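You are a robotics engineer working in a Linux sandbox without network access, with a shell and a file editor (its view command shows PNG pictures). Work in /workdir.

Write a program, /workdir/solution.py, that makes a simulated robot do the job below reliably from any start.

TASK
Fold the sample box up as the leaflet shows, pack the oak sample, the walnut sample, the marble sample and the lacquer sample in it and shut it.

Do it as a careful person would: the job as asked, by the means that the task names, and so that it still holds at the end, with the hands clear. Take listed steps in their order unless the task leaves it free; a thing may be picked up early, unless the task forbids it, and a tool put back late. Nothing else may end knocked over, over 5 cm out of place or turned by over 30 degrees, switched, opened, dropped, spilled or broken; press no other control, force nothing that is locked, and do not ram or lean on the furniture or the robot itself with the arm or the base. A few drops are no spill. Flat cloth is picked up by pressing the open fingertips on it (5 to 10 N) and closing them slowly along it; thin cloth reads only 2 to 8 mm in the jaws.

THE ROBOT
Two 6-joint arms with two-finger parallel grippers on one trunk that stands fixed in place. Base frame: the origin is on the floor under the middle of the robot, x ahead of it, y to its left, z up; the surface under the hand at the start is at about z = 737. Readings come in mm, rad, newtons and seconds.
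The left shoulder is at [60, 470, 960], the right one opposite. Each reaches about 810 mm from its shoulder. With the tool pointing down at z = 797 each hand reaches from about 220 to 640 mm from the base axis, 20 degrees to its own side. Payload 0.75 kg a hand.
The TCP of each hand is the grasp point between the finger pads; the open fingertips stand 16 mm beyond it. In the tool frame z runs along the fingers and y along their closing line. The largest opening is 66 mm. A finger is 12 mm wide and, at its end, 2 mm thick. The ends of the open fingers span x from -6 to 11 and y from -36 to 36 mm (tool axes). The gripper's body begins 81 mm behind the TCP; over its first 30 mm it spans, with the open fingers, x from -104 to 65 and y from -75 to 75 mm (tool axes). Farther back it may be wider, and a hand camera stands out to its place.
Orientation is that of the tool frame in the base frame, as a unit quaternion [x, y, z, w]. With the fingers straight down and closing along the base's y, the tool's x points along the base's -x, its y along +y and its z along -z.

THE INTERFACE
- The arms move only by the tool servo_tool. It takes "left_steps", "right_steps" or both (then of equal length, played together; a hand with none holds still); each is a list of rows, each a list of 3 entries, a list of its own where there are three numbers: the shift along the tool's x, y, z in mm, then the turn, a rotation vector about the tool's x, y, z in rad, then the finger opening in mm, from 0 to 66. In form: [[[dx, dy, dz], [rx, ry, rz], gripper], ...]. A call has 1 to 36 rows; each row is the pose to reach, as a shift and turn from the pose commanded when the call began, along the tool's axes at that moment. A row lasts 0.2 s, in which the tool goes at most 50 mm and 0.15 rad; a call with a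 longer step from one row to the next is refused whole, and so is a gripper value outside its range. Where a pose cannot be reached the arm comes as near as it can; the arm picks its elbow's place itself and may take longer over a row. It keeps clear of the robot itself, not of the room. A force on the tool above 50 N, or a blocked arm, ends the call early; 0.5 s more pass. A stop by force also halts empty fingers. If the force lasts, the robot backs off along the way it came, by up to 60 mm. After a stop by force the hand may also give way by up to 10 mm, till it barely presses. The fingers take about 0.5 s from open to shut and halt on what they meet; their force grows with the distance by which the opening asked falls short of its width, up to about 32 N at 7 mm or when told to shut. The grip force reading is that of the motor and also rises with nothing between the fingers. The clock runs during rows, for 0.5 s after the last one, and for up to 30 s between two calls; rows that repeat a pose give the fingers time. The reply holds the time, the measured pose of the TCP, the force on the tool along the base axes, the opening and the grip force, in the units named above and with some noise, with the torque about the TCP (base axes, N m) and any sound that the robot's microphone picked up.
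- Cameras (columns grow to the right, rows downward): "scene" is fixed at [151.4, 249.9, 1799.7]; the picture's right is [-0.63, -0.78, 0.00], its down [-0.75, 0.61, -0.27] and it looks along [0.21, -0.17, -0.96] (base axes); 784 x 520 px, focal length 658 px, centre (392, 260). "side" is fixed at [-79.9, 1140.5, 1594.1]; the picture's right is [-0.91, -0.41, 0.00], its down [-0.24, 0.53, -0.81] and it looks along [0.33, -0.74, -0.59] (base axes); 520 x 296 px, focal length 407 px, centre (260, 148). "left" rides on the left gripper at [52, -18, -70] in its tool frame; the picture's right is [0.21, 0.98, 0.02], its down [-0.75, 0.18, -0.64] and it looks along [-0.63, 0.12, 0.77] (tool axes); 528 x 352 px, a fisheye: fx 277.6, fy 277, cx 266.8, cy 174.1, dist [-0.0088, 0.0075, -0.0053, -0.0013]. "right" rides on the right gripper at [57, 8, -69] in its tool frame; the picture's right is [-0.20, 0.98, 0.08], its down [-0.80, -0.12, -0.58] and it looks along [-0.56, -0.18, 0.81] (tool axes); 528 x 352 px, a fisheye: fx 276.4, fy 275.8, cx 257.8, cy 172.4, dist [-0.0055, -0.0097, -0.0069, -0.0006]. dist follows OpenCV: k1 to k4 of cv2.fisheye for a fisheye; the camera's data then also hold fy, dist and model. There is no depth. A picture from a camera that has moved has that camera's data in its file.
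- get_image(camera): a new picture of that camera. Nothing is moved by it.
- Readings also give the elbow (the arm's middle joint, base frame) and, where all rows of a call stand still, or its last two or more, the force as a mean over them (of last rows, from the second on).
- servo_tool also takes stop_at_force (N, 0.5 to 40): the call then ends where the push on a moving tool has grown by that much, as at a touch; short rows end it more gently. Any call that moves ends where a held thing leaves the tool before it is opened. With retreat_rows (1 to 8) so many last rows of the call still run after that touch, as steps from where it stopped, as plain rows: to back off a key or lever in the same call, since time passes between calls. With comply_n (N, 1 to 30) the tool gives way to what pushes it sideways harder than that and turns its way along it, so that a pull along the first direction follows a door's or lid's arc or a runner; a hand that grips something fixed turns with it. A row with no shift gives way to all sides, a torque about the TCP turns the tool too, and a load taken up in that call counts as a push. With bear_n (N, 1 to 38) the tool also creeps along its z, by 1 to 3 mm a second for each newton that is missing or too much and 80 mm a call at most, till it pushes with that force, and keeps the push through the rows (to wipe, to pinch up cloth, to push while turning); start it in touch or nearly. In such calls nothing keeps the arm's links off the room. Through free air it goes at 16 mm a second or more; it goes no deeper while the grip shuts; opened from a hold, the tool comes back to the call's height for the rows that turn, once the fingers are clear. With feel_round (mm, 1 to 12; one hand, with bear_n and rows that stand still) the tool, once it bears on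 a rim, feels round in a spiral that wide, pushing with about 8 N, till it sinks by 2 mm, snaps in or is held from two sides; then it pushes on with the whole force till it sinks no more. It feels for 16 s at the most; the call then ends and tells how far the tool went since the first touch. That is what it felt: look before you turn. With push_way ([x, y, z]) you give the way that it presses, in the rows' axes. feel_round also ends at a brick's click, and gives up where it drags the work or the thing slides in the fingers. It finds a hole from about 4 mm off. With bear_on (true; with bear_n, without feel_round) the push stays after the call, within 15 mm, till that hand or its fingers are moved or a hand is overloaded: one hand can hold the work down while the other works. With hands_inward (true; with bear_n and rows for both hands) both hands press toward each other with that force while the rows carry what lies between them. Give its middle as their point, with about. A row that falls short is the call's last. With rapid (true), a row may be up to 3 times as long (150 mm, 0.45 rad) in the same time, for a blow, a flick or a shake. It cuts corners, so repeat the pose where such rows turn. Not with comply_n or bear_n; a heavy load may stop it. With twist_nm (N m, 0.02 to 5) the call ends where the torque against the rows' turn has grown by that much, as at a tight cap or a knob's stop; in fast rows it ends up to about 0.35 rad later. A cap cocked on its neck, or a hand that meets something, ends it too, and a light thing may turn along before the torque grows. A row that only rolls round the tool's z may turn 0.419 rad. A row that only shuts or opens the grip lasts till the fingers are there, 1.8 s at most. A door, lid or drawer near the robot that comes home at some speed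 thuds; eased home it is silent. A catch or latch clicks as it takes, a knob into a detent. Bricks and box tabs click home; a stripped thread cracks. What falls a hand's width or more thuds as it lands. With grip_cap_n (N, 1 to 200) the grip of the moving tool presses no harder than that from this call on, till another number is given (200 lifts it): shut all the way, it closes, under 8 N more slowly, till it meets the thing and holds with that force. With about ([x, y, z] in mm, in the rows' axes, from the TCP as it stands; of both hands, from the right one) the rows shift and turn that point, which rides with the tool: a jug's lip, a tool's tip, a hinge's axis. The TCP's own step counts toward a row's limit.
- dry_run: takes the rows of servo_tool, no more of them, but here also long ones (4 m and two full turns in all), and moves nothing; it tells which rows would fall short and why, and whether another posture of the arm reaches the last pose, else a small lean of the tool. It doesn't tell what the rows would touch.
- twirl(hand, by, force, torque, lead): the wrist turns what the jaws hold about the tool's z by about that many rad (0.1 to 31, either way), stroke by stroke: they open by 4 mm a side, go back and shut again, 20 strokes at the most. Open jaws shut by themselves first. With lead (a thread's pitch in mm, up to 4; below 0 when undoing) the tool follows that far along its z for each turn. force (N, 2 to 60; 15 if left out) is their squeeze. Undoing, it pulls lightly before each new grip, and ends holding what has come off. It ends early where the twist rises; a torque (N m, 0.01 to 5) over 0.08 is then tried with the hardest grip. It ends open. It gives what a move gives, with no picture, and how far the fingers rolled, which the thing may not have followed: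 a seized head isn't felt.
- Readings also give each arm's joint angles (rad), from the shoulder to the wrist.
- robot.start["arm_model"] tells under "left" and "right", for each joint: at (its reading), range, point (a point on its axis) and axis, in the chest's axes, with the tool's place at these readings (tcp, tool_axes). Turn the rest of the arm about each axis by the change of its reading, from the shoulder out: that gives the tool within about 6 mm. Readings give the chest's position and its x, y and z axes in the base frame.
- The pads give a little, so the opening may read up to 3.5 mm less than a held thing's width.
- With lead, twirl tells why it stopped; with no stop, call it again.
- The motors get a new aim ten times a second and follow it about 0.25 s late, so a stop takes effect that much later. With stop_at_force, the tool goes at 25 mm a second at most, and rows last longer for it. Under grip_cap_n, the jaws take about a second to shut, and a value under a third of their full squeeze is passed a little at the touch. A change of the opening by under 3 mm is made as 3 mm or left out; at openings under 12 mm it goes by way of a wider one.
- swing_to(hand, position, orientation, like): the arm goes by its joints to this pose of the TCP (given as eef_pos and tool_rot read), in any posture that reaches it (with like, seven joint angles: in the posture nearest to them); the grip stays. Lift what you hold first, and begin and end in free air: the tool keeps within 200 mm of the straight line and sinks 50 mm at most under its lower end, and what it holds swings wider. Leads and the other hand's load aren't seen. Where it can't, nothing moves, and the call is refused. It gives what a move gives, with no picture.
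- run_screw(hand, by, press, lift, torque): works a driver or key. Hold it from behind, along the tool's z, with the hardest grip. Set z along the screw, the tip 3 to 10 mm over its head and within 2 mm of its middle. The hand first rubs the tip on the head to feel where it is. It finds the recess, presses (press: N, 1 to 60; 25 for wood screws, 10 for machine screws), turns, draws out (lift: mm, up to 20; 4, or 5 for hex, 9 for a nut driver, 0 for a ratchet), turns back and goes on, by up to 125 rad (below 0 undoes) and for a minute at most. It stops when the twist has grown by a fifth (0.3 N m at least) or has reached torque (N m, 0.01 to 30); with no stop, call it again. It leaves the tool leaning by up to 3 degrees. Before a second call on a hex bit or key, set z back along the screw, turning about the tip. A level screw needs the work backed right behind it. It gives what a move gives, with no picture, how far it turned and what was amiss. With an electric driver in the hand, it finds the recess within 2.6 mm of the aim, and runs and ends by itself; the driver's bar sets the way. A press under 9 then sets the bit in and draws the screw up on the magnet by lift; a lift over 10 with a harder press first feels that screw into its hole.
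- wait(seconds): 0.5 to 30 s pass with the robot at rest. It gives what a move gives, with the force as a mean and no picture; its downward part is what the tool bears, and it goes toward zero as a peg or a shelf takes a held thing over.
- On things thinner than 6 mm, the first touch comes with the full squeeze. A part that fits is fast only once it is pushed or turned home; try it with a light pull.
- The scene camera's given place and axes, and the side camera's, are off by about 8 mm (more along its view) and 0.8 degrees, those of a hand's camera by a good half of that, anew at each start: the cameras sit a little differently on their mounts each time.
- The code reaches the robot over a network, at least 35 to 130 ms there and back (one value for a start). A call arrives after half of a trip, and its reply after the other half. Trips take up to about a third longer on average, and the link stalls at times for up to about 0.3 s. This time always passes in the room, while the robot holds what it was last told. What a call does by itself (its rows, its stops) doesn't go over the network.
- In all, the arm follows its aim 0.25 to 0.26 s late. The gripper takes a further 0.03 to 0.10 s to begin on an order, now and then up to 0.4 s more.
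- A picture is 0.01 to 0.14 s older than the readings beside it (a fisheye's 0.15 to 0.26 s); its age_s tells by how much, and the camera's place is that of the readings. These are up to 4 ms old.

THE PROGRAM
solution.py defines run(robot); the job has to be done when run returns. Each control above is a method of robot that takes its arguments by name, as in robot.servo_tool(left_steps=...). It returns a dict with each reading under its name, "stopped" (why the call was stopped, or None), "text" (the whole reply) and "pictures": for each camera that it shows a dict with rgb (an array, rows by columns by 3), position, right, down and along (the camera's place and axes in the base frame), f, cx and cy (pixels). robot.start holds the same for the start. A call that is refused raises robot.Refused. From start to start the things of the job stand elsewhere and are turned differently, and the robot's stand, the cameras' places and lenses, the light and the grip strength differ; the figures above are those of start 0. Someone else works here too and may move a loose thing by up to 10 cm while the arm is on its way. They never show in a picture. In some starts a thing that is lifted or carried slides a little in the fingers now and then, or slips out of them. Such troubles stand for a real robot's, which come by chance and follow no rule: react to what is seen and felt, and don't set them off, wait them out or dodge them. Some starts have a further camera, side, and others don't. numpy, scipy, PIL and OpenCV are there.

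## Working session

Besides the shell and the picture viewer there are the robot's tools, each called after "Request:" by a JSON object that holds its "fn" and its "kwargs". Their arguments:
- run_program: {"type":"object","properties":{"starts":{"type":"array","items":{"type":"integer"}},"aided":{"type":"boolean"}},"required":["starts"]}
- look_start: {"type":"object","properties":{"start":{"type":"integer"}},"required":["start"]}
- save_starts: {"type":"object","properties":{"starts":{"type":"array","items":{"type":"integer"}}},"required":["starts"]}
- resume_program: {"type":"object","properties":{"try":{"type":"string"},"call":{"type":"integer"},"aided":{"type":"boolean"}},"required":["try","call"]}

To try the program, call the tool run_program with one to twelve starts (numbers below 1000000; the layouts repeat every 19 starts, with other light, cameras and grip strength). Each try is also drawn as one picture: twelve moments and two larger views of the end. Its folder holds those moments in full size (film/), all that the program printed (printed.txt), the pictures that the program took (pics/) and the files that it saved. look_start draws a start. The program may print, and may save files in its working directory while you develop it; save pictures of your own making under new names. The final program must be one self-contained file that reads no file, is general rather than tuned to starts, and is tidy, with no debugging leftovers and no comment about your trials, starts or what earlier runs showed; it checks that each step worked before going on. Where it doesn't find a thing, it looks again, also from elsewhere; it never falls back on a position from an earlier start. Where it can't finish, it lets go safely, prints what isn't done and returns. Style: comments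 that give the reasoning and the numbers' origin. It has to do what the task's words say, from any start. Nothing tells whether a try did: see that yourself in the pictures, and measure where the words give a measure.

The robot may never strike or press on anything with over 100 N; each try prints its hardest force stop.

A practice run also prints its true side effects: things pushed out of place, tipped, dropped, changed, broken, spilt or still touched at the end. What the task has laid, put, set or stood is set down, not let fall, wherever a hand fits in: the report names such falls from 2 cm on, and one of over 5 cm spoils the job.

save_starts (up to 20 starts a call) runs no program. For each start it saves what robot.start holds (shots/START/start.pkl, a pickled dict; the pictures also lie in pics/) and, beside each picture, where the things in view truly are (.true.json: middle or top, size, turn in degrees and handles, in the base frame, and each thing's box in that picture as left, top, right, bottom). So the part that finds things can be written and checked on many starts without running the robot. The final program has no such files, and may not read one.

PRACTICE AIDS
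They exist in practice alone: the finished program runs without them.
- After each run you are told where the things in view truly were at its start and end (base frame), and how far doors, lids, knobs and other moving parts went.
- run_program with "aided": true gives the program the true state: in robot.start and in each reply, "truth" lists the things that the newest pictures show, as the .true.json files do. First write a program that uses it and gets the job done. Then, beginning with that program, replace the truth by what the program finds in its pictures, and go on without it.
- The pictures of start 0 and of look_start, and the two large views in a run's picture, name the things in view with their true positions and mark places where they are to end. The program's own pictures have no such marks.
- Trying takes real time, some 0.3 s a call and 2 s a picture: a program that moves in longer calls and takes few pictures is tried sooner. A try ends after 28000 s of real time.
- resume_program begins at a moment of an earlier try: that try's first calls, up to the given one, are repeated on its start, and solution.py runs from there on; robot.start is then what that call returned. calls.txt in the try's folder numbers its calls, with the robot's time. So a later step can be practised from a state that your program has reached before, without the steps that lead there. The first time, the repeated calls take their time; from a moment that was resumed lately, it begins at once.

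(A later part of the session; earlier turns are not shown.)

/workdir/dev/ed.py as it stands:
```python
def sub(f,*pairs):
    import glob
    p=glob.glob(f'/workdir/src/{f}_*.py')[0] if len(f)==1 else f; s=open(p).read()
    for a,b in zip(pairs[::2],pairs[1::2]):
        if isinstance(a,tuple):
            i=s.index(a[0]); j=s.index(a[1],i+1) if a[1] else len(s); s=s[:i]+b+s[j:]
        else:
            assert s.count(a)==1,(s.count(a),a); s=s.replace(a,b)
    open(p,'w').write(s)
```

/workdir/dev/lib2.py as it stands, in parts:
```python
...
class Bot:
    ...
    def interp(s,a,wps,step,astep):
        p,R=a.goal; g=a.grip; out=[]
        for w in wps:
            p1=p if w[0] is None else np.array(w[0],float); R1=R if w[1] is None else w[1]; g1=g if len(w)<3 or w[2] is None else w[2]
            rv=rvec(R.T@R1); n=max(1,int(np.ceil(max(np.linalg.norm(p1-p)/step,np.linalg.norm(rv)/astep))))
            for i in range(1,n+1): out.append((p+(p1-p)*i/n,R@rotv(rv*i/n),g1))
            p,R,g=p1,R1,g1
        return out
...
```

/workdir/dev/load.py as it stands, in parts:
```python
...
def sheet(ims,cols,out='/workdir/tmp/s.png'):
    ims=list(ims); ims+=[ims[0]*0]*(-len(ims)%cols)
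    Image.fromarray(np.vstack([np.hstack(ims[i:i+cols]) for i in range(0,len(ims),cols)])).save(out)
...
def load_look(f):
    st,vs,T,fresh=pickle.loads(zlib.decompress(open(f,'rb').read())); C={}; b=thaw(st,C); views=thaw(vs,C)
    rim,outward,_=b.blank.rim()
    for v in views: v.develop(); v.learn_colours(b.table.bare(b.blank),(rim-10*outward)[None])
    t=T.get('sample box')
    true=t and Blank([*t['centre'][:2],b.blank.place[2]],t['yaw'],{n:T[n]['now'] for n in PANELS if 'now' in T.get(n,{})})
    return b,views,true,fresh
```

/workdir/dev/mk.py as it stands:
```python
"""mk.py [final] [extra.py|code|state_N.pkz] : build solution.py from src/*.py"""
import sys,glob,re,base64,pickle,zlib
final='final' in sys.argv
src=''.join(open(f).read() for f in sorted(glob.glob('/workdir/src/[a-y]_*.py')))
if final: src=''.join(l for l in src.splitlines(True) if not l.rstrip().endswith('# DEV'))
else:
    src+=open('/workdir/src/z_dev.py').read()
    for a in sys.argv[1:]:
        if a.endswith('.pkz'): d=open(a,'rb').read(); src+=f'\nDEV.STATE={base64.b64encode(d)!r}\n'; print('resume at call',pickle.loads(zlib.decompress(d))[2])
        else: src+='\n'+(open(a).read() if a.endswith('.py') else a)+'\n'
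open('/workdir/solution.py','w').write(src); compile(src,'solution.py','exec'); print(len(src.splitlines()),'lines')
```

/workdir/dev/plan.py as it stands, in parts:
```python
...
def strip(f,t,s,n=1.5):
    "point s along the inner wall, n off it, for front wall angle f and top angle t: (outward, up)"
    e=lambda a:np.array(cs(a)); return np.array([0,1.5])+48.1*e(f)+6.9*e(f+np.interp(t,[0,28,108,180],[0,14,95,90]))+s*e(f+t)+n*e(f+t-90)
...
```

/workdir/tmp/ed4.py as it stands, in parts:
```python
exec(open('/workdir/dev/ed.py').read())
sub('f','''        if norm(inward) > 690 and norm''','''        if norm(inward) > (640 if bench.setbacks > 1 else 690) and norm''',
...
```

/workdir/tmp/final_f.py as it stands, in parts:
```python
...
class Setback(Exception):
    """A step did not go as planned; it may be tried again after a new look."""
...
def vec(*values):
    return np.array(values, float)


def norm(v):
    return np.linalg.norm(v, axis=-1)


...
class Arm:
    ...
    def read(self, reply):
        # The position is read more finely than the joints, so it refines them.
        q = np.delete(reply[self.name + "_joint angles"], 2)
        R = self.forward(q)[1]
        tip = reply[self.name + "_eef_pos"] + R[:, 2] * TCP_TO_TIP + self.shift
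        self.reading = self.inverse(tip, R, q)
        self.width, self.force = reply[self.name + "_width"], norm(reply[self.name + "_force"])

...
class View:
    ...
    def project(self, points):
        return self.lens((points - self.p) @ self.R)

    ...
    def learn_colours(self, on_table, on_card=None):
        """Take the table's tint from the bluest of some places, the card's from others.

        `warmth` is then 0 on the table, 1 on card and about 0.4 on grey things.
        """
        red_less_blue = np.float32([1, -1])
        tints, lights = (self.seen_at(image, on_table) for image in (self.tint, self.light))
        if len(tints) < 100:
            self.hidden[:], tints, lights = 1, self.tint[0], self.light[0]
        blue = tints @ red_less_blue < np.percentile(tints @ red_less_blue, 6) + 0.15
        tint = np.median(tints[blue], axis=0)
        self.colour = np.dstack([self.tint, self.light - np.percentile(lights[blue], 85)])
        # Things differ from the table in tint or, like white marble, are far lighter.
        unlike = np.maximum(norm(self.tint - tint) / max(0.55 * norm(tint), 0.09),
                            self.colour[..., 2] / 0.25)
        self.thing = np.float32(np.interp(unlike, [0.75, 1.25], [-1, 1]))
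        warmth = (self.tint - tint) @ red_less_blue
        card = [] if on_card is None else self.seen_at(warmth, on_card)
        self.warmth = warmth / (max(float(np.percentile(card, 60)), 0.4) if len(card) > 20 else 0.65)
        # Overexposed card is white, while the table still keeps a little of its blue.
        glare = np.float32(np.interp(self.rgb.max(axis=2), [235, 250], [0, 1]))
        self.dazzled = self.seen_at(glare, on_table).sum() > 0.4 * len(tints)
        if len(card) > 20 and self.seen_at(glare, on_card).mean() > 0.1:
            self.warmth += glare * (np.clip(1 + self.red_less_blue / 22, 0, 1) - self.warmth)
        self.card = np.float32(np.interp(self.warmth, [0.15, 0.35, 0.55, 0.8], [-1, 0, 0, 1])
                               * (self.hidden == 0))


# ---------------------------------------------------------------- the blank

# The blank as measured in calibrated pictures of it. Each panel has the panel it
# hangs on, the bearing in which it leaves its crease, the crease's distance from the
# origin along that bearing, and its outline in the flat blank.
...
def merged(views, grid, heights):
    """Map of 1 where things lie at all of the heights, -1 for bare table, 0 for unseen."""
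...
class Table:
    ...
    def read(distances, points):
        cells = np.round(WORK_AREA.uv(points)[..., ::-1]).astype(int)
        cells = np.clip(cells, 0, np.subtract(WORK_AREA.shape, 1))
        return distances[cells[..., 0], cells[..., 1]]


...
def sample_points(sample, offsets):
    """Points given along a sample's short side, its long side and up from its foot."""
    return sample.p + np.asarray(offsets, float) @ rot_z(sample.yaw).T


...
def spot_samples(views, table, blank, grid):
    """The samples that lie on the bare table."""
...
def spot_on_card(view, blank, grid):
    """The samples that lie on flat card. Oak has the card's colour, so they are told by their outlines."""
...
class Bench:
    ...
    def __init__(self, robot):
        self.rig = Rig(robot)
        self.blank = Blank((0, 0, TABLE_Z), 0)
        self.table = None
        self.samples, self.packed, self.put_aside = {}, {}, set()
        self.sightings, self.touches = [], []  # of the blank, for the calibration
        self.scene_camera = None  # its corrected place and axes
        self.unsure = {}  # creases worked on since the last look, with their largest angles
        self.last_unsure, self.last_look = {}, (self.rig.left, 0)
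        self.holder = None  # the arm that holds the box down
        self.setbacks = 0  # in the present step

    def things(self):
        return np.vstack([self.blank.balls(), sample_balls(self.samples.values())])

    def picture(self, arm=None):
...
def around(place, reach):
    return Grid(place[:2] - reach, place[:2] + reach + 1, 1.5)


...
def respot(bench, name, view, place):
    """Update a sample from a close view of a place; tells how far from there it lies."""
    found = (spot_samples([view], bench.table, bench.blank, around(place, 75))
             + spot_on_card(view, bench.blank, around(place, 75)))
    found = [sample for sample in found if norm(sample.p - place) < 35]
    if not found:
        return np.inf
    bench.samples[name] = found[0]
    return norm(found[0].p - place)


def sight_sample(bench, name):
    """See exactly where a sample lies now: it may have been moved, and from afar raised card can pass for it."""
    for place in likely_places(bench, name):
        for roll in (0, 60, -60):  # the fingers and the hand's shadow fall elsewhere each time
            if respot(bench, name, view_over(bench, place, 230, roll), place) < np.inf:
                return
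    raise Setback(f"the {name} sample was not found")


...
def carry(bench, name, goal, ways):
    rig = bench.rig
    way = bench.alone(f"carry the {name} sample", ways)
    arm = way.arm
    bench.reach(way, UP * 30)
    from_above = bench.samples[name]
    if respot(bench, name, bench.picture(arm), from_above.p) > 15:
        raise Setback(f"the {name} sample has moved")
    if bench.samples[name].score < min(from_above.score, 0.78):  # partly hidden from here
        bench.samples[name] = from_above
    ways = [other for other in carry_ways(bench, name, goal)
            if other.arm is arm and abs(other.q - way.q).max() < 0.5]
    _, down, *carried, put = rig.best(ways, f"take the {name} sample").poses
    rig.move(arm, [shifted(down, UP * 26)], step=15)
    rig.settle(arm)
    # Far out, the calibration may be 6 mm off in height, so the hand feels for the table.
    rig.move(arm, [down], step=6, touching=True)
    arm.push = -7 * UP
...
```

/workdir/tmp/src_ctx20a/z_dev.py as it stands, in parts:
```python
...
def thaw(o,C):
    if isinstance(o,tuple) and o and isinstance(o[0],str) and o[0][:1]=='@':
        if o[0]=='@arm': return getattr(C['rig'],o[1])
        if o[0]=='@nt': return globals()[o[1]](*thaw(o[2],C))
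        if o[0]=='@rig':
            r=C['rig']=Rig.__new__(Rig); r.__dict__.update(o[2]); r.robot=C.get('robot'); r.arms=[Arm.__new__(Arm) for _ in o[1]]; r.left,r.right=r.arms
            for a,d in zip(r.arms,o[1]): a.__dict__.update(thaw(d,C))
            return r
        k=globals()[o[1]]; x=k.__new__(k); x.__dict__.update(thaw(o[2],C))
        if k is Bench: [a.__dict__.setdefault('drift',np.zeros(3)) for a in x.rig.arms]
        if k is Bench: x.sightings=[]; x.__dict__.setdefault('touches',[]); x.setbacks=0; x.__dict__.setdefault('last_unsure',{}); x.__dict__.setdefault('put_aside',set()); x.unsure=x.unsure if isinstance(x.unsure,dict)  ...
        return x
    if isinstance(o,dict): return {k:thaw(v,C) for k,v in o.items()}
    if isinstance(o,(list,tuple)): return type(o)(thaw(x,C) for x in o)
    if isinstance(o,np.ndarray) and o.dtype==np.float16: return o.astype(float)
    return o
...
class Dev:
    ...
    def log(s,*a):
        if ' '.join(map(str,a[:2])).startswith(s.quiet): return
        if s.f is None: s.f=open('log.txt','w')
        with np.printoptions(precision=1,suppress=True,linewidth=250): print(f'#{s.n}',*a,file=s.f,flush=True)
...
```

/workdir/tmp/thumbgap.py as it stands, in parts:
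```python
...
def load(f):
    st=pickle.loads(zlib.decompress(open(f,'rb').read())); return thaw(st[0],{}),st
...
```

```bash
cd /workdir && python3 dev/mk.py "DEV.last=1;TRIES=2" && python3 - <<'E'
import glob,re
# close-view errors by lean in earlier dev runs
rows=[]
for f in glob.glob('/workdir/runs/1[2-5]*/log.txt'):
    L=[l for l in open(f) if 'head pan' not in l]
    for i,l in enumerate(L):
        m=re.search(r'plan carry the (\w+) sample (\w+) \((-?\d+), (-?\d+), (-?\d+)',l)
        if m and abs(int(m[3]))>=24:
            nxt=[x for x in L[i+1:i+4] if 'sample ' in x or 'respot' in x][:1]; prv=[x for x in L[max(0,i-3):i] if '  sample ' in x][-1:]
            rows.append((abs(int(m[3])),int(m[3])*int(m[5])>0,f.split('/')[3],m[1],m[2],(prv[0].split('moved')[1].strip() if prv else ''),'->',nxt[0].strip().split('moved')[-1] if nxt else ''))
import collections
print(collections.Counter((r[0],r[1]) for r in rows))
for r in sorted(rows):
    if r[0]>=36 : print(*r)
E
```

```text
2764 lines
Counter({(24, True): 121, (36, True): 65, (43, True): 13, (24, False): 7, (50, True): 5, (36, False): 2, (43, False): 1, (50, False): 1})
36 False 126_start73 marble right 33 0.71 err [3.7 0.1] -3 ->  3 0.79 err [0.7 0.1] 1
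36 False 128_start92 marble right 17 0.93 err [-2.5 -0.5] 0 ->  3 0.87 err [-1.  -3.5] 0
36 True 121_start29 walnut right 2 0.95 err [-0.5  1.5] 1 ->  0 0.91 err [-0.5  1.5] 1
36 True 122_start44 oak right 0 0.97 err [ 4. -2.] 1 -> #106 respot failed oak []
36 True 122_start48 walnut left 2 0.97 err [-0.5 -2. ] -1 ->  2 0.81 err [-0.5 -0.5] -1
36 True 122_start48 walnut right 2 0.97 err [-0.5  0. ] 2 ->  0 0.94 err [-0.5  0. ] -2
36 True 122_start50 marble right 0 0.92 err [-6. -9.] -1 ->  8 0.72 err [-13.5 -10.5] -5
36 True 122_start50 marble right 2 0.95 err [-1.  -4.5] 1 ->  2 0.79 err [-1. -6.] 1
36 True 122_start50 walnut right 0 0.96 err [-3. -5.] -2 ->  0 0.96 err [-3. -5.] -2
36 True 122_start50 walnut right 3 0.96 err [-4. -9.] 1 ->  6 0.91 err [-10.  -10.5] -3
36 True 125_start62 oak right 3 0.96 err [0.  1.5] 0 ->  2 0.89 err [1.5 3. ] 0
36 True 125_start73 lacquer left 0 0.95 err [-1. -1.] -1 ->  5 0.59 err [-2.5  3.5] -1
36 True 125_start73 marble right 3 0.97 err [0.5 0. ] 0 -> #150 respot failed marble []
36 True 127_start73 marble right 3 0.96 err [0.5 0. ] -1 ->  2 0.92 err [ 0.5 -1.5] -1
36 True 128_start81 oak right 14 0.94 err [-0.5  2. ] 0 ->  2 0.94 err [-2.   0.5] 0
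36 True 128_start81 oak right 3 0.96 err [0. 3.] 0 ->  2 0.96 err [1.5 3. ] 0
36 True 128_start82 oak right 2 0.96 err [ 4.  -3.5] 1 ->  3 0.88 err [ 4.  -0.5] 1
36 True 128_start86 oak right 13 0.9 err [-2.  -0.5] 0 ->  0 0.88 err [-2.  -0.5] 0
36 True 128_start86 walnut left 0 0.96 err [-2. -2.] 1 ->  0 0.96 err [-2. -2.] 1
36 True 128_start86 walnut right 2 0.95 err [-1.5  1.5] 0 ->  5 0.89 err [3. 0.] 0
36 True 128_start86 walnut right 8 0.95 err [-1.5 -2. ] -2 ->  4 0.87 err [-6. -2.] -2
36 True 128_start88 marble right 0 0.94 err [-3. -4.] 0 ->  2 0.81 err [-4.5 -5.5] 0
36 True 128_start88 marble right 3 0.87 err [-6.5 -7. ] -2 ->  5 0.74 err [-11.   -8.5] -2
36 True 128_start88 walnut right 2 0.95 err [-4.5 -3.5] -2 -> #72 respot failed walnut []
36 True 128_start88 walnut right 2 0.96 err [-3.5 -5. ] -2 ->  3 0.96 err [-6.5 -3.5] -2
36 True 128_start88 walnut right 5 0.97 err [-5.5 -7.5] 0 ->  4 0.95 err [-10.   -7.5] 0
36 True 128_start92 lacquer left 5 0.95 err [ 0.5 -2.5] -1 ->  5 0.88 err [2. 2.] 3
36 True 128_start92 marble right 3 0.98 err [0.5 0. ] 0 ->  6 0.92 err [-1. -6.] 0
36 True 129_start81 oak left 2 0.97 err [-1.5  1. ] 0 ->  0 0.94 err [-1.5  1. ] 0
36 True 129_start81 oak left 6 0.86 err [-3.5  0.5] 1 ->  0 0.76 err [-3.5  0.5] 1
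36 True 131_start2000 oak right 2 0.97 err [1.5 3. ] 0 ->  5 0.96 err [-1.5 -1.5] 0
36 True 131_start2007 marble right 3 0.93 err [-6. -7.] -2 ->  2 0.61 err [-7.5 -7. ] -2
36 True 131_start2007 marble right 3 0.94 err [-2.5 -3. ] 1 ->  3 0.72 err [-5.5 -3. ] 1
36 True 131_start2007 walnut right 2 0.97 err [-4.  -8.5] -3 ->  6 0.75 err [-10. -10.] 1
36 True 131_start2007 walnut right 3 0.94 err [-1.5 -5. ] 2 -> #77 respot failed walnut []
36 True 131_start2007 walnut right 5 0.95 err [-2.  -6.5] 1 ->  2 0.81 err [-2. -5.] 1
36 True 135_start2000 lacquer right 2 0.97 err [-0.5  0.5] 0 ->  5 0.96 err [-5. -1.] 0
36 True 136_start2011 lacquer left 3 0.95 err [-1.  -2.5] -1 ->  3 0.93 err [ 2. -1.] -1
36 True 136_start2019 oak right 0 0.95 err [-2.  2.] 1 ->  2 0.91 err [-3.5  0.5] 1
36 True 136_start2024 walnut left 2 0.97 err [-2.  -1.5] 0 ->  2 0.91 err [-3.5  0. ] 0
36 True 136_start2024 walnut right 6 0.93 err [-1.  1.] -2 ->  2 0.94 err [-1.  -0.5] -2
36 True 136_start2026 marble right 8 0.78 err [-4.  0.] -2 ->  2 0.59 err [-5.5 -1.5] -6
36 True 136_start2026 marble right 8 0.91 err [-8. -9.] 0 ->  5 0.6 err [-12.5 -10.5] -4
36 True 136_start2026 walnut right 0 0.96 err [-3. -5.] -2 ->  5 0.82 err [-4.5 -0.5] -2
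36 True 138_start2000 oak right 0 0.95 err [-1.  1.] -2 ->  3 0.95 err [-4.  -0.5] -2
36 True 138_start2007 marble right 3 0.93 err [-6. -8.] -1 ->  2 0.58 err [-7.5 -8. ] 83
36 True 138_start2007 marble right 5 0.94 err [-0.5 -4.5] 1 ->  2 0.7 err [-2. -6.] 1
36 True 138_start2007 walnut right 2 0.95 err [-1.5 -6.5] -2 ->  3 0.81 err [-3.  -3.5] -2
36 True 138_start2007 walnut right 2 0.96 err [-4.5 -8.5] 0 ->  4 0.73 err [-9.  -8.5] 0
36 True 138_start3007 oak right 2 0.97 err [-0.5  1.5] 1 ->  2 0.94 err [1. 3.] 1
36 True 138_start3012 walnut right 2 0.97 err [-2.5  0.5] -2 ->  0 0.86 err [-2.5  0.5] -2
36 True 138_start3012 walnut right 8 0.96 err [-2. -2.] 0 ->  2 0.88 err [-0.5 -0.5] 0
36 True 138_start3014 marble right 2 0.93 err [-6.5 -8.5] -2 ->  2 0.8 err [-8.  -8.5] -2
36 True 138_start3014 marble right 4 0.95 err [-1. -3.] 1 ->  3 0.74 err [-4.  -4.5] 1
36 True 138_start3014 walnut right 3 0.95 err [-4.5 -9. ] -1 ->  3 0.97 err [-7.5 -9. ] -1
36 True 138_start3014 walnut right 3 0.97 err [-1.5 -5. ] -2 ->  3 0.94 err [-4.5 -3.5] -2
36 True 155_start2011 lacquer left 3 0.96 err [-1. -4.] -1 ->  6 0.9 err [ 5. -4.] -1
36 True 155_start2019 oak right 3 0.96 err [-2.  2.] 0 ->  3 0.94 err [-2. -1.] 0
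36 True 155_start29 walnut right 2 0.96 err [-1.5  0. ] 2 ->  3 0.9 err [-4.5  0. ] 2
36 True 156_start29 walnut right 3 0.96 err [-1.  0.] 2 ->  3 0.91 err [2.  1.5] -2
36 True 156_start3007 oak right 0 0.97 err [-1.   1.5] 0 ->  0 0.92 err [-1.   1.5] 0
36 True 159_start5013 lacquer left 3 0.96 err [ 0.5 -4. ] -1 ->  8 0.91 err [ 8. -4.] -1
36 True 159_start5028 marble right 2 0.95 err [-1.5 -5. ] 0 ->  2 0.74 err [ 0. -5.] 0
36 True 159_start5028 marble right 3 0.95 err [-6. -8.] -3 ->  6 0.57 err [-12.   -9.5] -7
36 True 159_start5028 walnut right 0 0.97 err [-4. -8.] -1 ->  4 0.66 err [-8.5 -8. ] -1
36 True 159_start5028 walnut right 2 0.96 err [-1.5 -5. ] 2 ->  2 0.77 err [-1.5 -3.5] -2
36 True 159_start5097 oak right 2 0.97 err [-2.5  2. ] 1 ->  2 0.93 err [-1.  2.] 1
43 False 136_start2019 lacquer right 3 0.97 err [-1.5  0. ] 1 ->  2 0.97 err [-3.  -1.5] 1
43 True 135_start2000 lacquer right 0 0.96 err [-0.5  0.2] -1 ->  2 0.95 err [-2.  -1.3] -1
43 True 135_start2000 lacquer right 2 0.97 err [-2.2 -0.5] 1 ->  2 0.92 err [-0.7  1. ] 1
43 True 135_start2000 lacquer right 5 0.97 err [-1.3 -0.3] 1 ->  3 0.9 err [ 1.7 -0.3] -3
43 True 136_start2019 oak right 3 0.95 err [0. 0.] 0 ->  0 0.92 err [0. 0.] 0
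43 True 138_start2000 oak right 3 0.95 err [0. 0.] 0 ->  3 0.93 err [1.5 3. ] 0
43 True 138_start3007 oak right 3 0.97 err [0.  1.5] 0 ->  4 0.91 err [-3.  -1.5] 0
43 True 155_start2019 oak right 3 0.95 err [-1.5  0. ] 0 -> #83 respot failed oak [577.5   3.  745.3]
43 True 156_start3007 oak right 2 0.97 err [0.  4.5] 0 ->  4 0.94 err [0. 0.] 0
43 True 158_start5002 oak right 4 0.97 err [0. 0.] 0 ->  5 0.88 err [3.  4.5] 0
43 True 158_start5021 oak right 2 0.97 err [-1.5  1.5] 0 ->  2 0.9 err [0. 3.] 0
43 True 158_start5040 oak right 2 0.95 err [-1.5  0. ] 0 ->  5 0.93 err [1.5 4.5] 0
43 True 158_start5059 oak right 3 0.97 err [0.  1.5] 0 ->  2 0.94 err [1.5 3. ] 0
43 True 159_start5097 oak right 2 0.97 err [-1.5  1.5] 0 ->  7 0.92 err [-4.5 -4.5] 0
50 False 134_start2000 oak right 0 0.95 err [-1.   0.5] 2 ->  2 0.93 err [-1. -1.] -2
50 True 132_start2000 oak right 0 0.95 err [-1.   0.5] -2 ->  3 0.91 err [-2.5 -2.5] 2
50 True 135_start2000 lacquer right 2 0.81 err [-1.1 -0.4] -1 ->  3 0.75 err [-2.6 -3.4] -5
50 True 135_start2000 lacquer right 2 0.93 err [-0.8 -0.1] 0 ->  3 0.77 err [ 2.2 -1.6] -4
50 True 135_start2000 lacquer right 2 0.97 err [-1.4 -0.9] -2 ->  2 0.76 err [ 0.1 -2.4] -2
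50 True 135_start2000 lacquer right 2 0.97 err [-2.   0.2] -1 ->  2 0.9 err [-0.5  0.2] 3
```

Request:
{"fn": "run_program", "kwargs": {"starts": [6001], "aided": true}}

```text
start 6001: the program ran to its end; ended at 227 s after 114 calls; force stops 0; side effects: none; picture: runs/161_start6001/film.png
truly, at the start (base frame, mm): sample box middle [477.0, 244.0, 733.0], turned -3.0 degrees; oak sample middle [411.0, -27.0, 740.0], turned -142.0 degrees; sample box inside top [477.0, 245.0, 734.0], turned -3.0 degrees; walnut sample middle [282.0, -92.0, 740.0], turned 72.0 degrees; marble sample middle [298.0, 6.0, 740.0], turned -16.0 degrees; lacquer sample middle [535.0, -5.0, 740.0], turned 61.0 degrees; sample box back wall middle [482.0, 354.0, 733.0], turned to -0.0 degrees (shut 90.0, open 0.0); sample box left back ear middle [367.0, 359.0, 733.0], turned to 0.0 degrees (shut 90.0, open 0.0); sample box lid middle [487.0, 460.0, 733.0], turned to 0.0 degrees (shut 90.0, open 0.0); sample box right back ear middle [597.0, 349.0, 733.0], turned to 0.0 degrees (shut 90.0, open 0.0); sample box left side middle [361.0, 249.0, 733.0], turned to 0.0 degrees (shut 90.0, open 0.0); sample box left lid wing middle [381.0, 468.0, 733.0], turned to 0.0 degrees (shut 90.0, open 0.0); sample box right lid wing middle [592.0, 458.0, 733.0], turned to 0.0 degrees (shut 90.0, open 0.0); sample box right side middle [592.0, 239.0, 733.0], turned to 0.0 degrees (shut 90.0, open 0.0); leaflet middle [718.0, 438.0, 864.0], turned -91.0 degrees; sample box inner wall middle [469.0, 79.0, 733.0], turned to 0.0 degrees (shut 90.0, open 0.0)
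truly, at the end (base frame, mm): sample box middle [479.0, 242.0, 733.0], turned -3.0 degrees; oak sample middle [592.0, -150.0, 740.0], turned 120.0 degrees; sample box inside top [480.0, 244.0, 734.0], turned -3.0 degrees; walnut sample middle [541.0, -230.0, 740.0], turned 114.0 degrees; marble sample middle [298.0, 6.0, 740.0], turned -16.0 degrees; lacquer sample middle [535.0, -5.0, 740.0], turned 61.0 degrees; sample box left back ear middle [369.0, 357.0, 733.0], turned to 0.0 degrees (shut 90.0, open 0.0); sample box left lid wing middle [384.0, 466.0, 733.0], turned to 0.0 degrees (shut 90.0, open 0.0); sample box left side middle [364.0, 247.0, 733.0], turned to 0.0 degrees (shut 90.0, open 0.0); sample box back wall middle [484.0, 353.0, 733.0], turned to -0.0 degrees (shut 90.0, open 0.0); sample box lid middle [489.0, 458.0, 733.0], turned to 0.0 degrees (shut 90.0, open 0.0); sample box left front ear middle [359.0, 135.0, 733.0], turned to 0.0 degrees (shut 90.0, open 0.0); sample box lid flap middle [494.0, 559.0, 733.0], turned to 0.0 degrees (shut 90.0, open 0.0); sample box right back ear middle [600.0, 347.0, 733.0], turned to 0.0 degrees (shut 90.0, open 0.0); sample box right lid wing middle [595.0, 457.0, 733.0], turned to 0.0 degrees (shut 90.0, open 0.0); sample box front wall middle [475.0, 132.0, 733.0], turned to 0.0 degrees (shut 90.0, open 0.0)
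truly, parts that move: sample box back wall turns from 90 (shut) to 0 (open) degrees: -0 at the start, -0 to -0 on the way, -0 at the end; sample box left back ear turns from 90 (shut) to 0 (open) degrees: 0 at the start, 0 to 0 on the way, 0 at the end; sample box lid turns from 90 (shut) to 0 (open) degrees: 0 at the start, 0 to 0 on the way, 0 at the end; sample box right back ear turns from 90 (shut) to 0 (open) degrees: 0 at the start, 0 to 0 on the way, 0 at the end; sample box left side turns from 90 (shut) to 0 (open) degrees: 0 at the start, 0 to 0 on the way, 0 at the end; sample box left lid wing turns from 90 (shut) to 0 (open) degrees: 0 at the start, 0 to 0 on the way, 0 at the end; sample box right lid wing turns from 90 (shut) to 0 (open) degrees: 0 at the start, 0 to 0 on the way, 0 at the end; sample box right side turns from 90 (shut) to 0 (open) degrees: 0 at the start, 0 to 0 on the way, 0 at the end
Could not calibrate the hands: the lacquer sample has moved.
```

```bash
cd /workdir; grep -v "head pan" runs/161_start6001/log.txt | cut -c1-160 | tail -32; ls runs/161_start6001 runs/161_start6001/pics | tr '\n' ' '; tail -3 runs/161_start6001/joints.txt | cut -c1-100; grep -n get_image runs/161_start6001/calls.txt | tail -9
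```

```text
#0 ===== 0 find the blank and the samples t=0
#35 survey 1635 1847 err -1,-1,1,1
#36 plan touch the card left (-40, 0, 1) 48 48
#42   touch lag -3,2,1 push 0,0,-10 w0.0 F21 err -3,1,1,1 
#44 survey err -3,1,0,1 [np.float64(0.0)]
#45 ===== 1 calibrate the hands t=91
#45 goal [404.   76.  731.1] 0
#47   sample walnut [282.  -91.5] moved 2 0.98 err [0.  0.5] 0
#47 plan carry the walnut sample right (np.float64(-0.0), 0, 0, 1, 0) 20 20
#51   sample walnut [282. -90.] moved 2 0.97 err [0. 2.] 0
#54   down lag -1,1,-2 push 0,0,-7 w65.0 F13 err -3,1,0,1 
#56   gripped lag 0,2,-2 push 0,0,0 w44.0 F8 err -3,1,0,1 
#60   put lag 0,-2,0 push 0,0,0 w44.0 F5 err -3,1,0,1 
#62   sample walnut [ 540. -230.] moved 0 0.98 err [-1.  0.] 3
#64   sample oak [411.  -28.5] moved 2 0.98 err [ 0.  -1.5] 2
#64 plan carry the oak sample right (np.float64(-0.0), -24, 0, -1, -1) 32 32
#68   sample oak [412.5 -31.5] moved 3 0.92 err [ 1.5 -4.5] 2
#71   down lag 2,2,-2 push 0,0,-7 w65.5 F14 err -3,1,0,1 
#73   gripped lag 2,1,-2 push 0,0,0 w44.0 F7 err -3,1,0,1 
#77   put lag 0,-1,-2 push 0,0,0 w44.0 F6 err -3,1,0,1 
#79   sample oak [ 590. -150.] moved 0 0.98 err [-2.  0.] 1
#81   sample lacquer [532.5  -7.5] moved 2 0.93 err [-2.5 -2.5] -1
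#82 plan carry the lacquer sample left (np.float64(-0.0), 36, 10, 1, -1) 7 7
#88 respot failed lacquer [532.5  -7.5 731.1]
#88 SETBACK the lacquer sample has moved
#100   look 0.98 [479. 243.] -2 err 0,1,0,1 
#100 goal [404.   76.  731.3] 0
#103   sample lacquer [534.  -6.] moved 2 0.96 err [-1. -1.] -1
#104 plan carry the lacquer sample left (np.float64(-0.0), 36, 10, 1, -1) 7 7
#110 respot failed lacquer [534.   -6.  731.1]
#110 SETBACK the lacquer sample has moved
runs/161_start6001: calls.txt film film.png joints.txt log.txt look_0100.pkz pics printed.txt sightings.pkz solution.py state_0.pkz state_1.pkz  runs/161_start6001/pics: 000_left.json 000_left.png 000_right.json 000_right.png 000_scene.json 000_scene.png 000_side.json 000_side.png 006_scene.json 006_scene.png 008_left.json 008_left.png 011_right.json 011_right.png 015_left.json 015_left.png 017_left.json 017_left.png 020_left.json 020_left.png 022_left.json 022_left.png 025_left.json 025_left.png 027_left.json 027_left.png 031_right.json 031_right.png 034_right.json 034_right.png 036_right.json 036_right.png 038_right.json 038_right.png 041_right.json 041_right.png 043_right.json 043_right.png 056_scene.json 056_scene.png 058_right.json 058_right.png 063_right.json 063_right.png 079_right.json 079_right.png 083_right.json 083_right.png 099_right.json 099_right.png 107_left.json 107_left.png 114_left.json 114_left.png 117_left.json 117_left.png 119_left.json 119_left.png 121_left.json 121_left.png 125_right.json 125_right.png 133_left.json 133_left.png 112 1 0 1 0.8947 1.0115 0.95087 -0.56132 0.70071 0.66473 0.89234 1.01032 0.95797 -0.55847 0.69952 0.
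113 1 0 1 0.92657 0.81367 1.12807 -0.5655 0.73395 0.68602 0.92693 0.82054 1.12261 -0.56849 0.73289 0
114 1 1 1 0.36877 -0.32923 2.19495 0.0 1.27587 0.36877 0.35749 -0.33739 2.20401 -0.00345 1.2727 0.36
68:68 135.0 s get_image
81:81 158.2 s get_image
88:88 173.9 s get_image
94:94 185.1 s get_image
96:96 189.8 s get_image
98:98 191.7 s get_image
100:100 195.2 s get_image
103:103 202.6 s get_image
110:110 218.3 s get_image
```

```bash
cd /workdir && cat > tmp/t6001.py <<'E'
exec(open('/workdir/dev/load.py').read())
d='runs/161_start6001/'
b,views,true,fresh=load_look(d+'look_0100.pkz')
J=np.loadtxt(d+'joints.txt')
for a in b.rig.arms:
    r=J[(J[:,0]<110)&(J[:,1]==a.side)][-1]; a.reading=r[10:16]-a.offset; a.width=66
pic=json.load(open(d+'pics/133_left.json')); pic['rgb']=np.array(Image.open(d+'pics/133_left.png').convert('RGB'))
b.rig.call=lambda *a,**k:{'pictures':{'left':pic}}
v=b.picture(b.rig.left); print(v.dazzled)
s=b.samples['lacquer']; g=around(s.p,75)
th=merged([v],g,[b.table.z+2,b.table.z+16]); print(spot_samples([v],b.table,b.blank,g))
im=v.rgb.copy(); im[v.hidden>0]=im[v.hidden>0]//2+[60,0,0]
for u in v.project(sample_points(s,vec(*product((-23.5,23.5),(-30,30),(0,18))))): cv2.circle(im,tuple(np.round(u).astype(int).tolist()),2,(255,0,255),-1)
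gray=lambda x:np.dstack([np.uint8(127+127*x)]*3)
sheet([im,gray(v.thing),cv2.resize(gray(th),(528,352))],2)
E
python3 tmp/t6001.py
```

```text
False
[]
```

View /workdir/tmp/s.png

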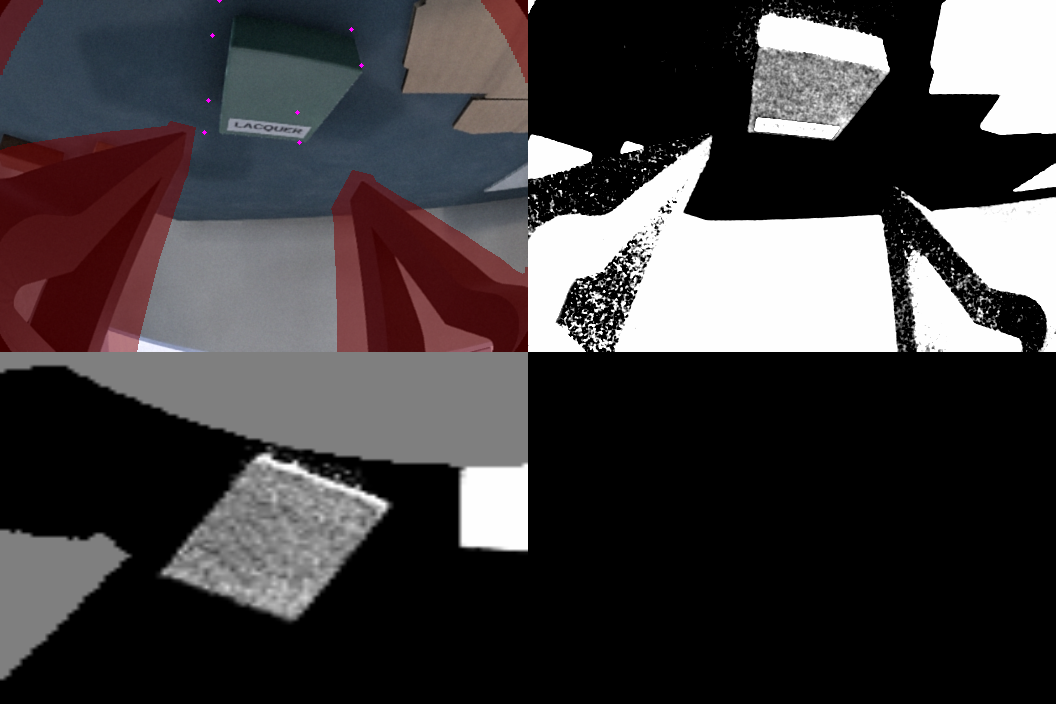

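```bash
cd /workdir && cat > tmp/ed5.py <<'E'
exec(open('/workdir/dev/ed.py').read())
sub('b','''        unlike = np.maximum(norm(self.tint - tint) / max(0.55 * norm(tint), 0.09),
                            self.colour[..., 2] / 0.25)
        self.thing = np.float32(np.interp(unlike, [0.75, 1.25], [-1, 1]))
''','''        self.unlike = np.maximum(norm(self.tint - tint) / max(0.55 * norm(tint), 0.09), self.colour[..., 2] / 0.25)
        self.mark_things(1)
''','''                               * (self.hidden == 0))

''','''                               * (self.hidden == 0))

    def mark_things(self, gain):
        """Set `thing` to 1 where something lies and to -1 on bare table; a higher gain finds fainter things."""
        self.thing = np.float32(np.interp(gain * self.unlike, [0.75, 1.25], [-1, 1]))

''')
sub('f',('''    found = (spot_samples([view], bench.table, bench.blank, around(place, 75))''','''def sight_sample'''),
'''    carried_by_card = spot_on_card(view, bench.blank, around(place, 75))
    for gain in (1, 1.5):  # from low down, gloss takes up to half of a sample's tint
        view.mark_things(gain)
        for sample in spot_samples([view], bench.table, bench.blank, around(place, 75)) + carried_by_card:
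            if norm(sample.p - place) < 35 and sample.score > 0.5 * gain:
                bench.samples[name] = sample
                DEV.sample(name, sample, place)  # DEV
                return norm(sample.p - place)
    DEV.log("respot failed", name, place)  # DEV
    return np.inf


''','''    if respot(bench, name, bench.picture(arm), from_above.p) > 15:
        raise Setback(f"the {name} sample has moved")
    if bench.samples[name].score < min(from_above.score, 0.78):  # partly hidden from here
''','''    missed = respot(bench, name, bench.picture(arm), from_above.p) > 15
    # If it was missed here before and has been seen again from above since, this view is at fault.
    if missed and all(norm(from_above.p - place) > 8 for place in bench.missed_at):
        bench.missed_at.append(from_above.p)
        raise Setback(f"the {name} sample has moved")
    if missed or bench.samples[name].score < min(from_above.score, 0.78):  # partly hidden from here
''')
sub('d','''        self.sightings, self.touches =''','''        self.missed_at = []  # where a hand came for a sample and did not see it
        self.sightings, self.touches =''')
sub('z',"x.__dict__.setdefault('put_aside',set());","x.__dict__.setdefault('put_aside',set()); x.__dict__.setdefault('missed_at',[]);")
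E
python3 tmp/ed5.py; cat >> tmp/t6001.py <<'E'
print(respot(b,'lacquer',v,s.p), b.samples['lacquer'])
E
python3 tmp/t6001.py; grep -n "\.thing\b" src/*.py; for r in runs/1[3-5]*/log.txt; do n=$(sed -n '1,/===== 1 /p' $r | grep -c "plan touch"); m=$(sed -n '/===== 1 /,/===== 2 /p' $r | grep -c "plan touch");  k=$(sed -n '/===== 6 /,/===== 7 /p' $r | grep -c "plan touch"); grep -q "===== 0" $r && grep -q "===== 7" $r && echo $n $m $k; done | sort | uniq -c
```

```text
False
[]
#0   sample lacquer [537.   -4.5] moved 5 0.87
5.408326913195984 Sample(p=array([537.  ,  -4.5 , 731.07]), yaw=64, size=array([47., 60., 18.]), colour=array([-0.19,  0.02,  0.19], dtype=float32), score=np.float32(0.87272465))
src/b_vision.py:128:        self.thing = np.float32(np.interp(gain * self.unlike, [0.75, 1.25], [-1, 1]))
src/c_table.py:17:        total = total + weight * np.min([sample_at(view.thing, uv) for uv in places], axis=0)
     19 1 2 2
     18 2 2 2
```

```bash
cd /workdir && sed -i 's/carried_by_card/on_blank/' src/f_pack.py && python3 dev/mk.py final; grep -c DEV solution.py; awk 'length>120' solution.py | wc -l; python3 -c "import solution"; cp solution.py tmp/final_g.py; diff tmp/final_f.py solution.py; python3 - <<'E'
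from PIL import Image
import glob
print(sorted(glob.glob('/workdir/runs/160_start6000/film/*')))
print(Image.open('/workdir/runs/160_start6000/film.png').size)
E
```

```text
2620 lines
0
0
647,649c647,648
<         unlike = np.maximum(norm(self.tint - tint) / max(0.55 * norm(tint), 0.09),
<                             self.colour[..., 2] / 0.25)
<         self.thing = np.float32(np.interp(unlike, [0.75, 1.25], [-1, 1]))
---
>         self.unlike = np.maximum(norm(self.tint - tint) / max(0.55 * norm(tint), 0.09), self.colour[..., 2] / 0.25)
>         self.mark_things(1)
660a660,663
>     def mark_things(self, gain):
>         """Set `thing` to 1 where something lies and to -1 on bare table; a higher gain finds fainter things."""
>         self.thing = np.float32(np.interp(gain * self.unlike, [0.75, 1.25], [-1, 1]))
> 
1226a1230
>         self.missed_at = []  # where a hand came for a sample and did not see it
2150,2156c2154,2161
<     found = (spot_samples([view], bench.table, bench.blank, around(place, 75))
<              + spot_on_card(view, bench.blank, around(place, 75)))
<     found = [sample for sample in found if norm(sample.p - place) < 35]
<     if not found:
<         return np.inf
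<     bench.samples[name] = found[0]
<     return norm(found[0].p - place)
---
>     on_blank = spot_on_card(view, bench.blank, around(place, 75))
>     for gain in (1, 1.5):  # from low down, gloss takes up to half of a sample's tint
>         view.mark_things(gain)
>         for sample in spot_samples([view], bench.table, bench.blank, around(place, 75)) + on_blank:
>             if norm(sample.p - place) < 35 and sample.score > 0.5 * gain:
>                 bench.samples[name] = sample
>                 return norm(sample.p - place)
>     return np.inf
2405c2410,2413
<     if respot(bench, name, bench.picture(arm), from_above.p) > 15:
---
>     missed = respot(bench, name, bench.picture(arm), from_above.p) > 15
>     # If it was missed here before and has been seen again from above since, this view is at fault.
>     if missed and all(norm(from_above.p - place) > 8 for place in bench.missed_at):
>         bench.missed_at.append(from_above.p)
2407c2415
<     if bench.samples[name].score < min(from_above.score, 0.78):  # partly hidden from here
---
>     if missed or bench.samples[name].score < min(from_above.score, 0.78):  # partly hidden from here
['/workdir/runs/160_start6000/film/00_0s.png', '/workdir/runs/160_start6000/film/01_53s.png', '/workdir/runs/160_start6000/film/02_111s.png', '/workdir/runs/160_start6000/film/03_172s.png', '/workdir/runs/160_start6000/film/04_267s.png', '/workdir/runs/160_start6000/film/05_418s.png', '/workdir/runs/160_start6000/film/06_652s.png', '/workdir/runs/160_start6000/film/07_815s.png', '/workdir/runs/160_start6000/film/08_1011s.png', '/workdir/runs/160_start6000/film/09_1257s.png', '/workdir/runs/160_start6000/film/10_1551s.png', '/workdir/runs/160_start6000/film/11_1893s.png']
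(1280, 1000)
```

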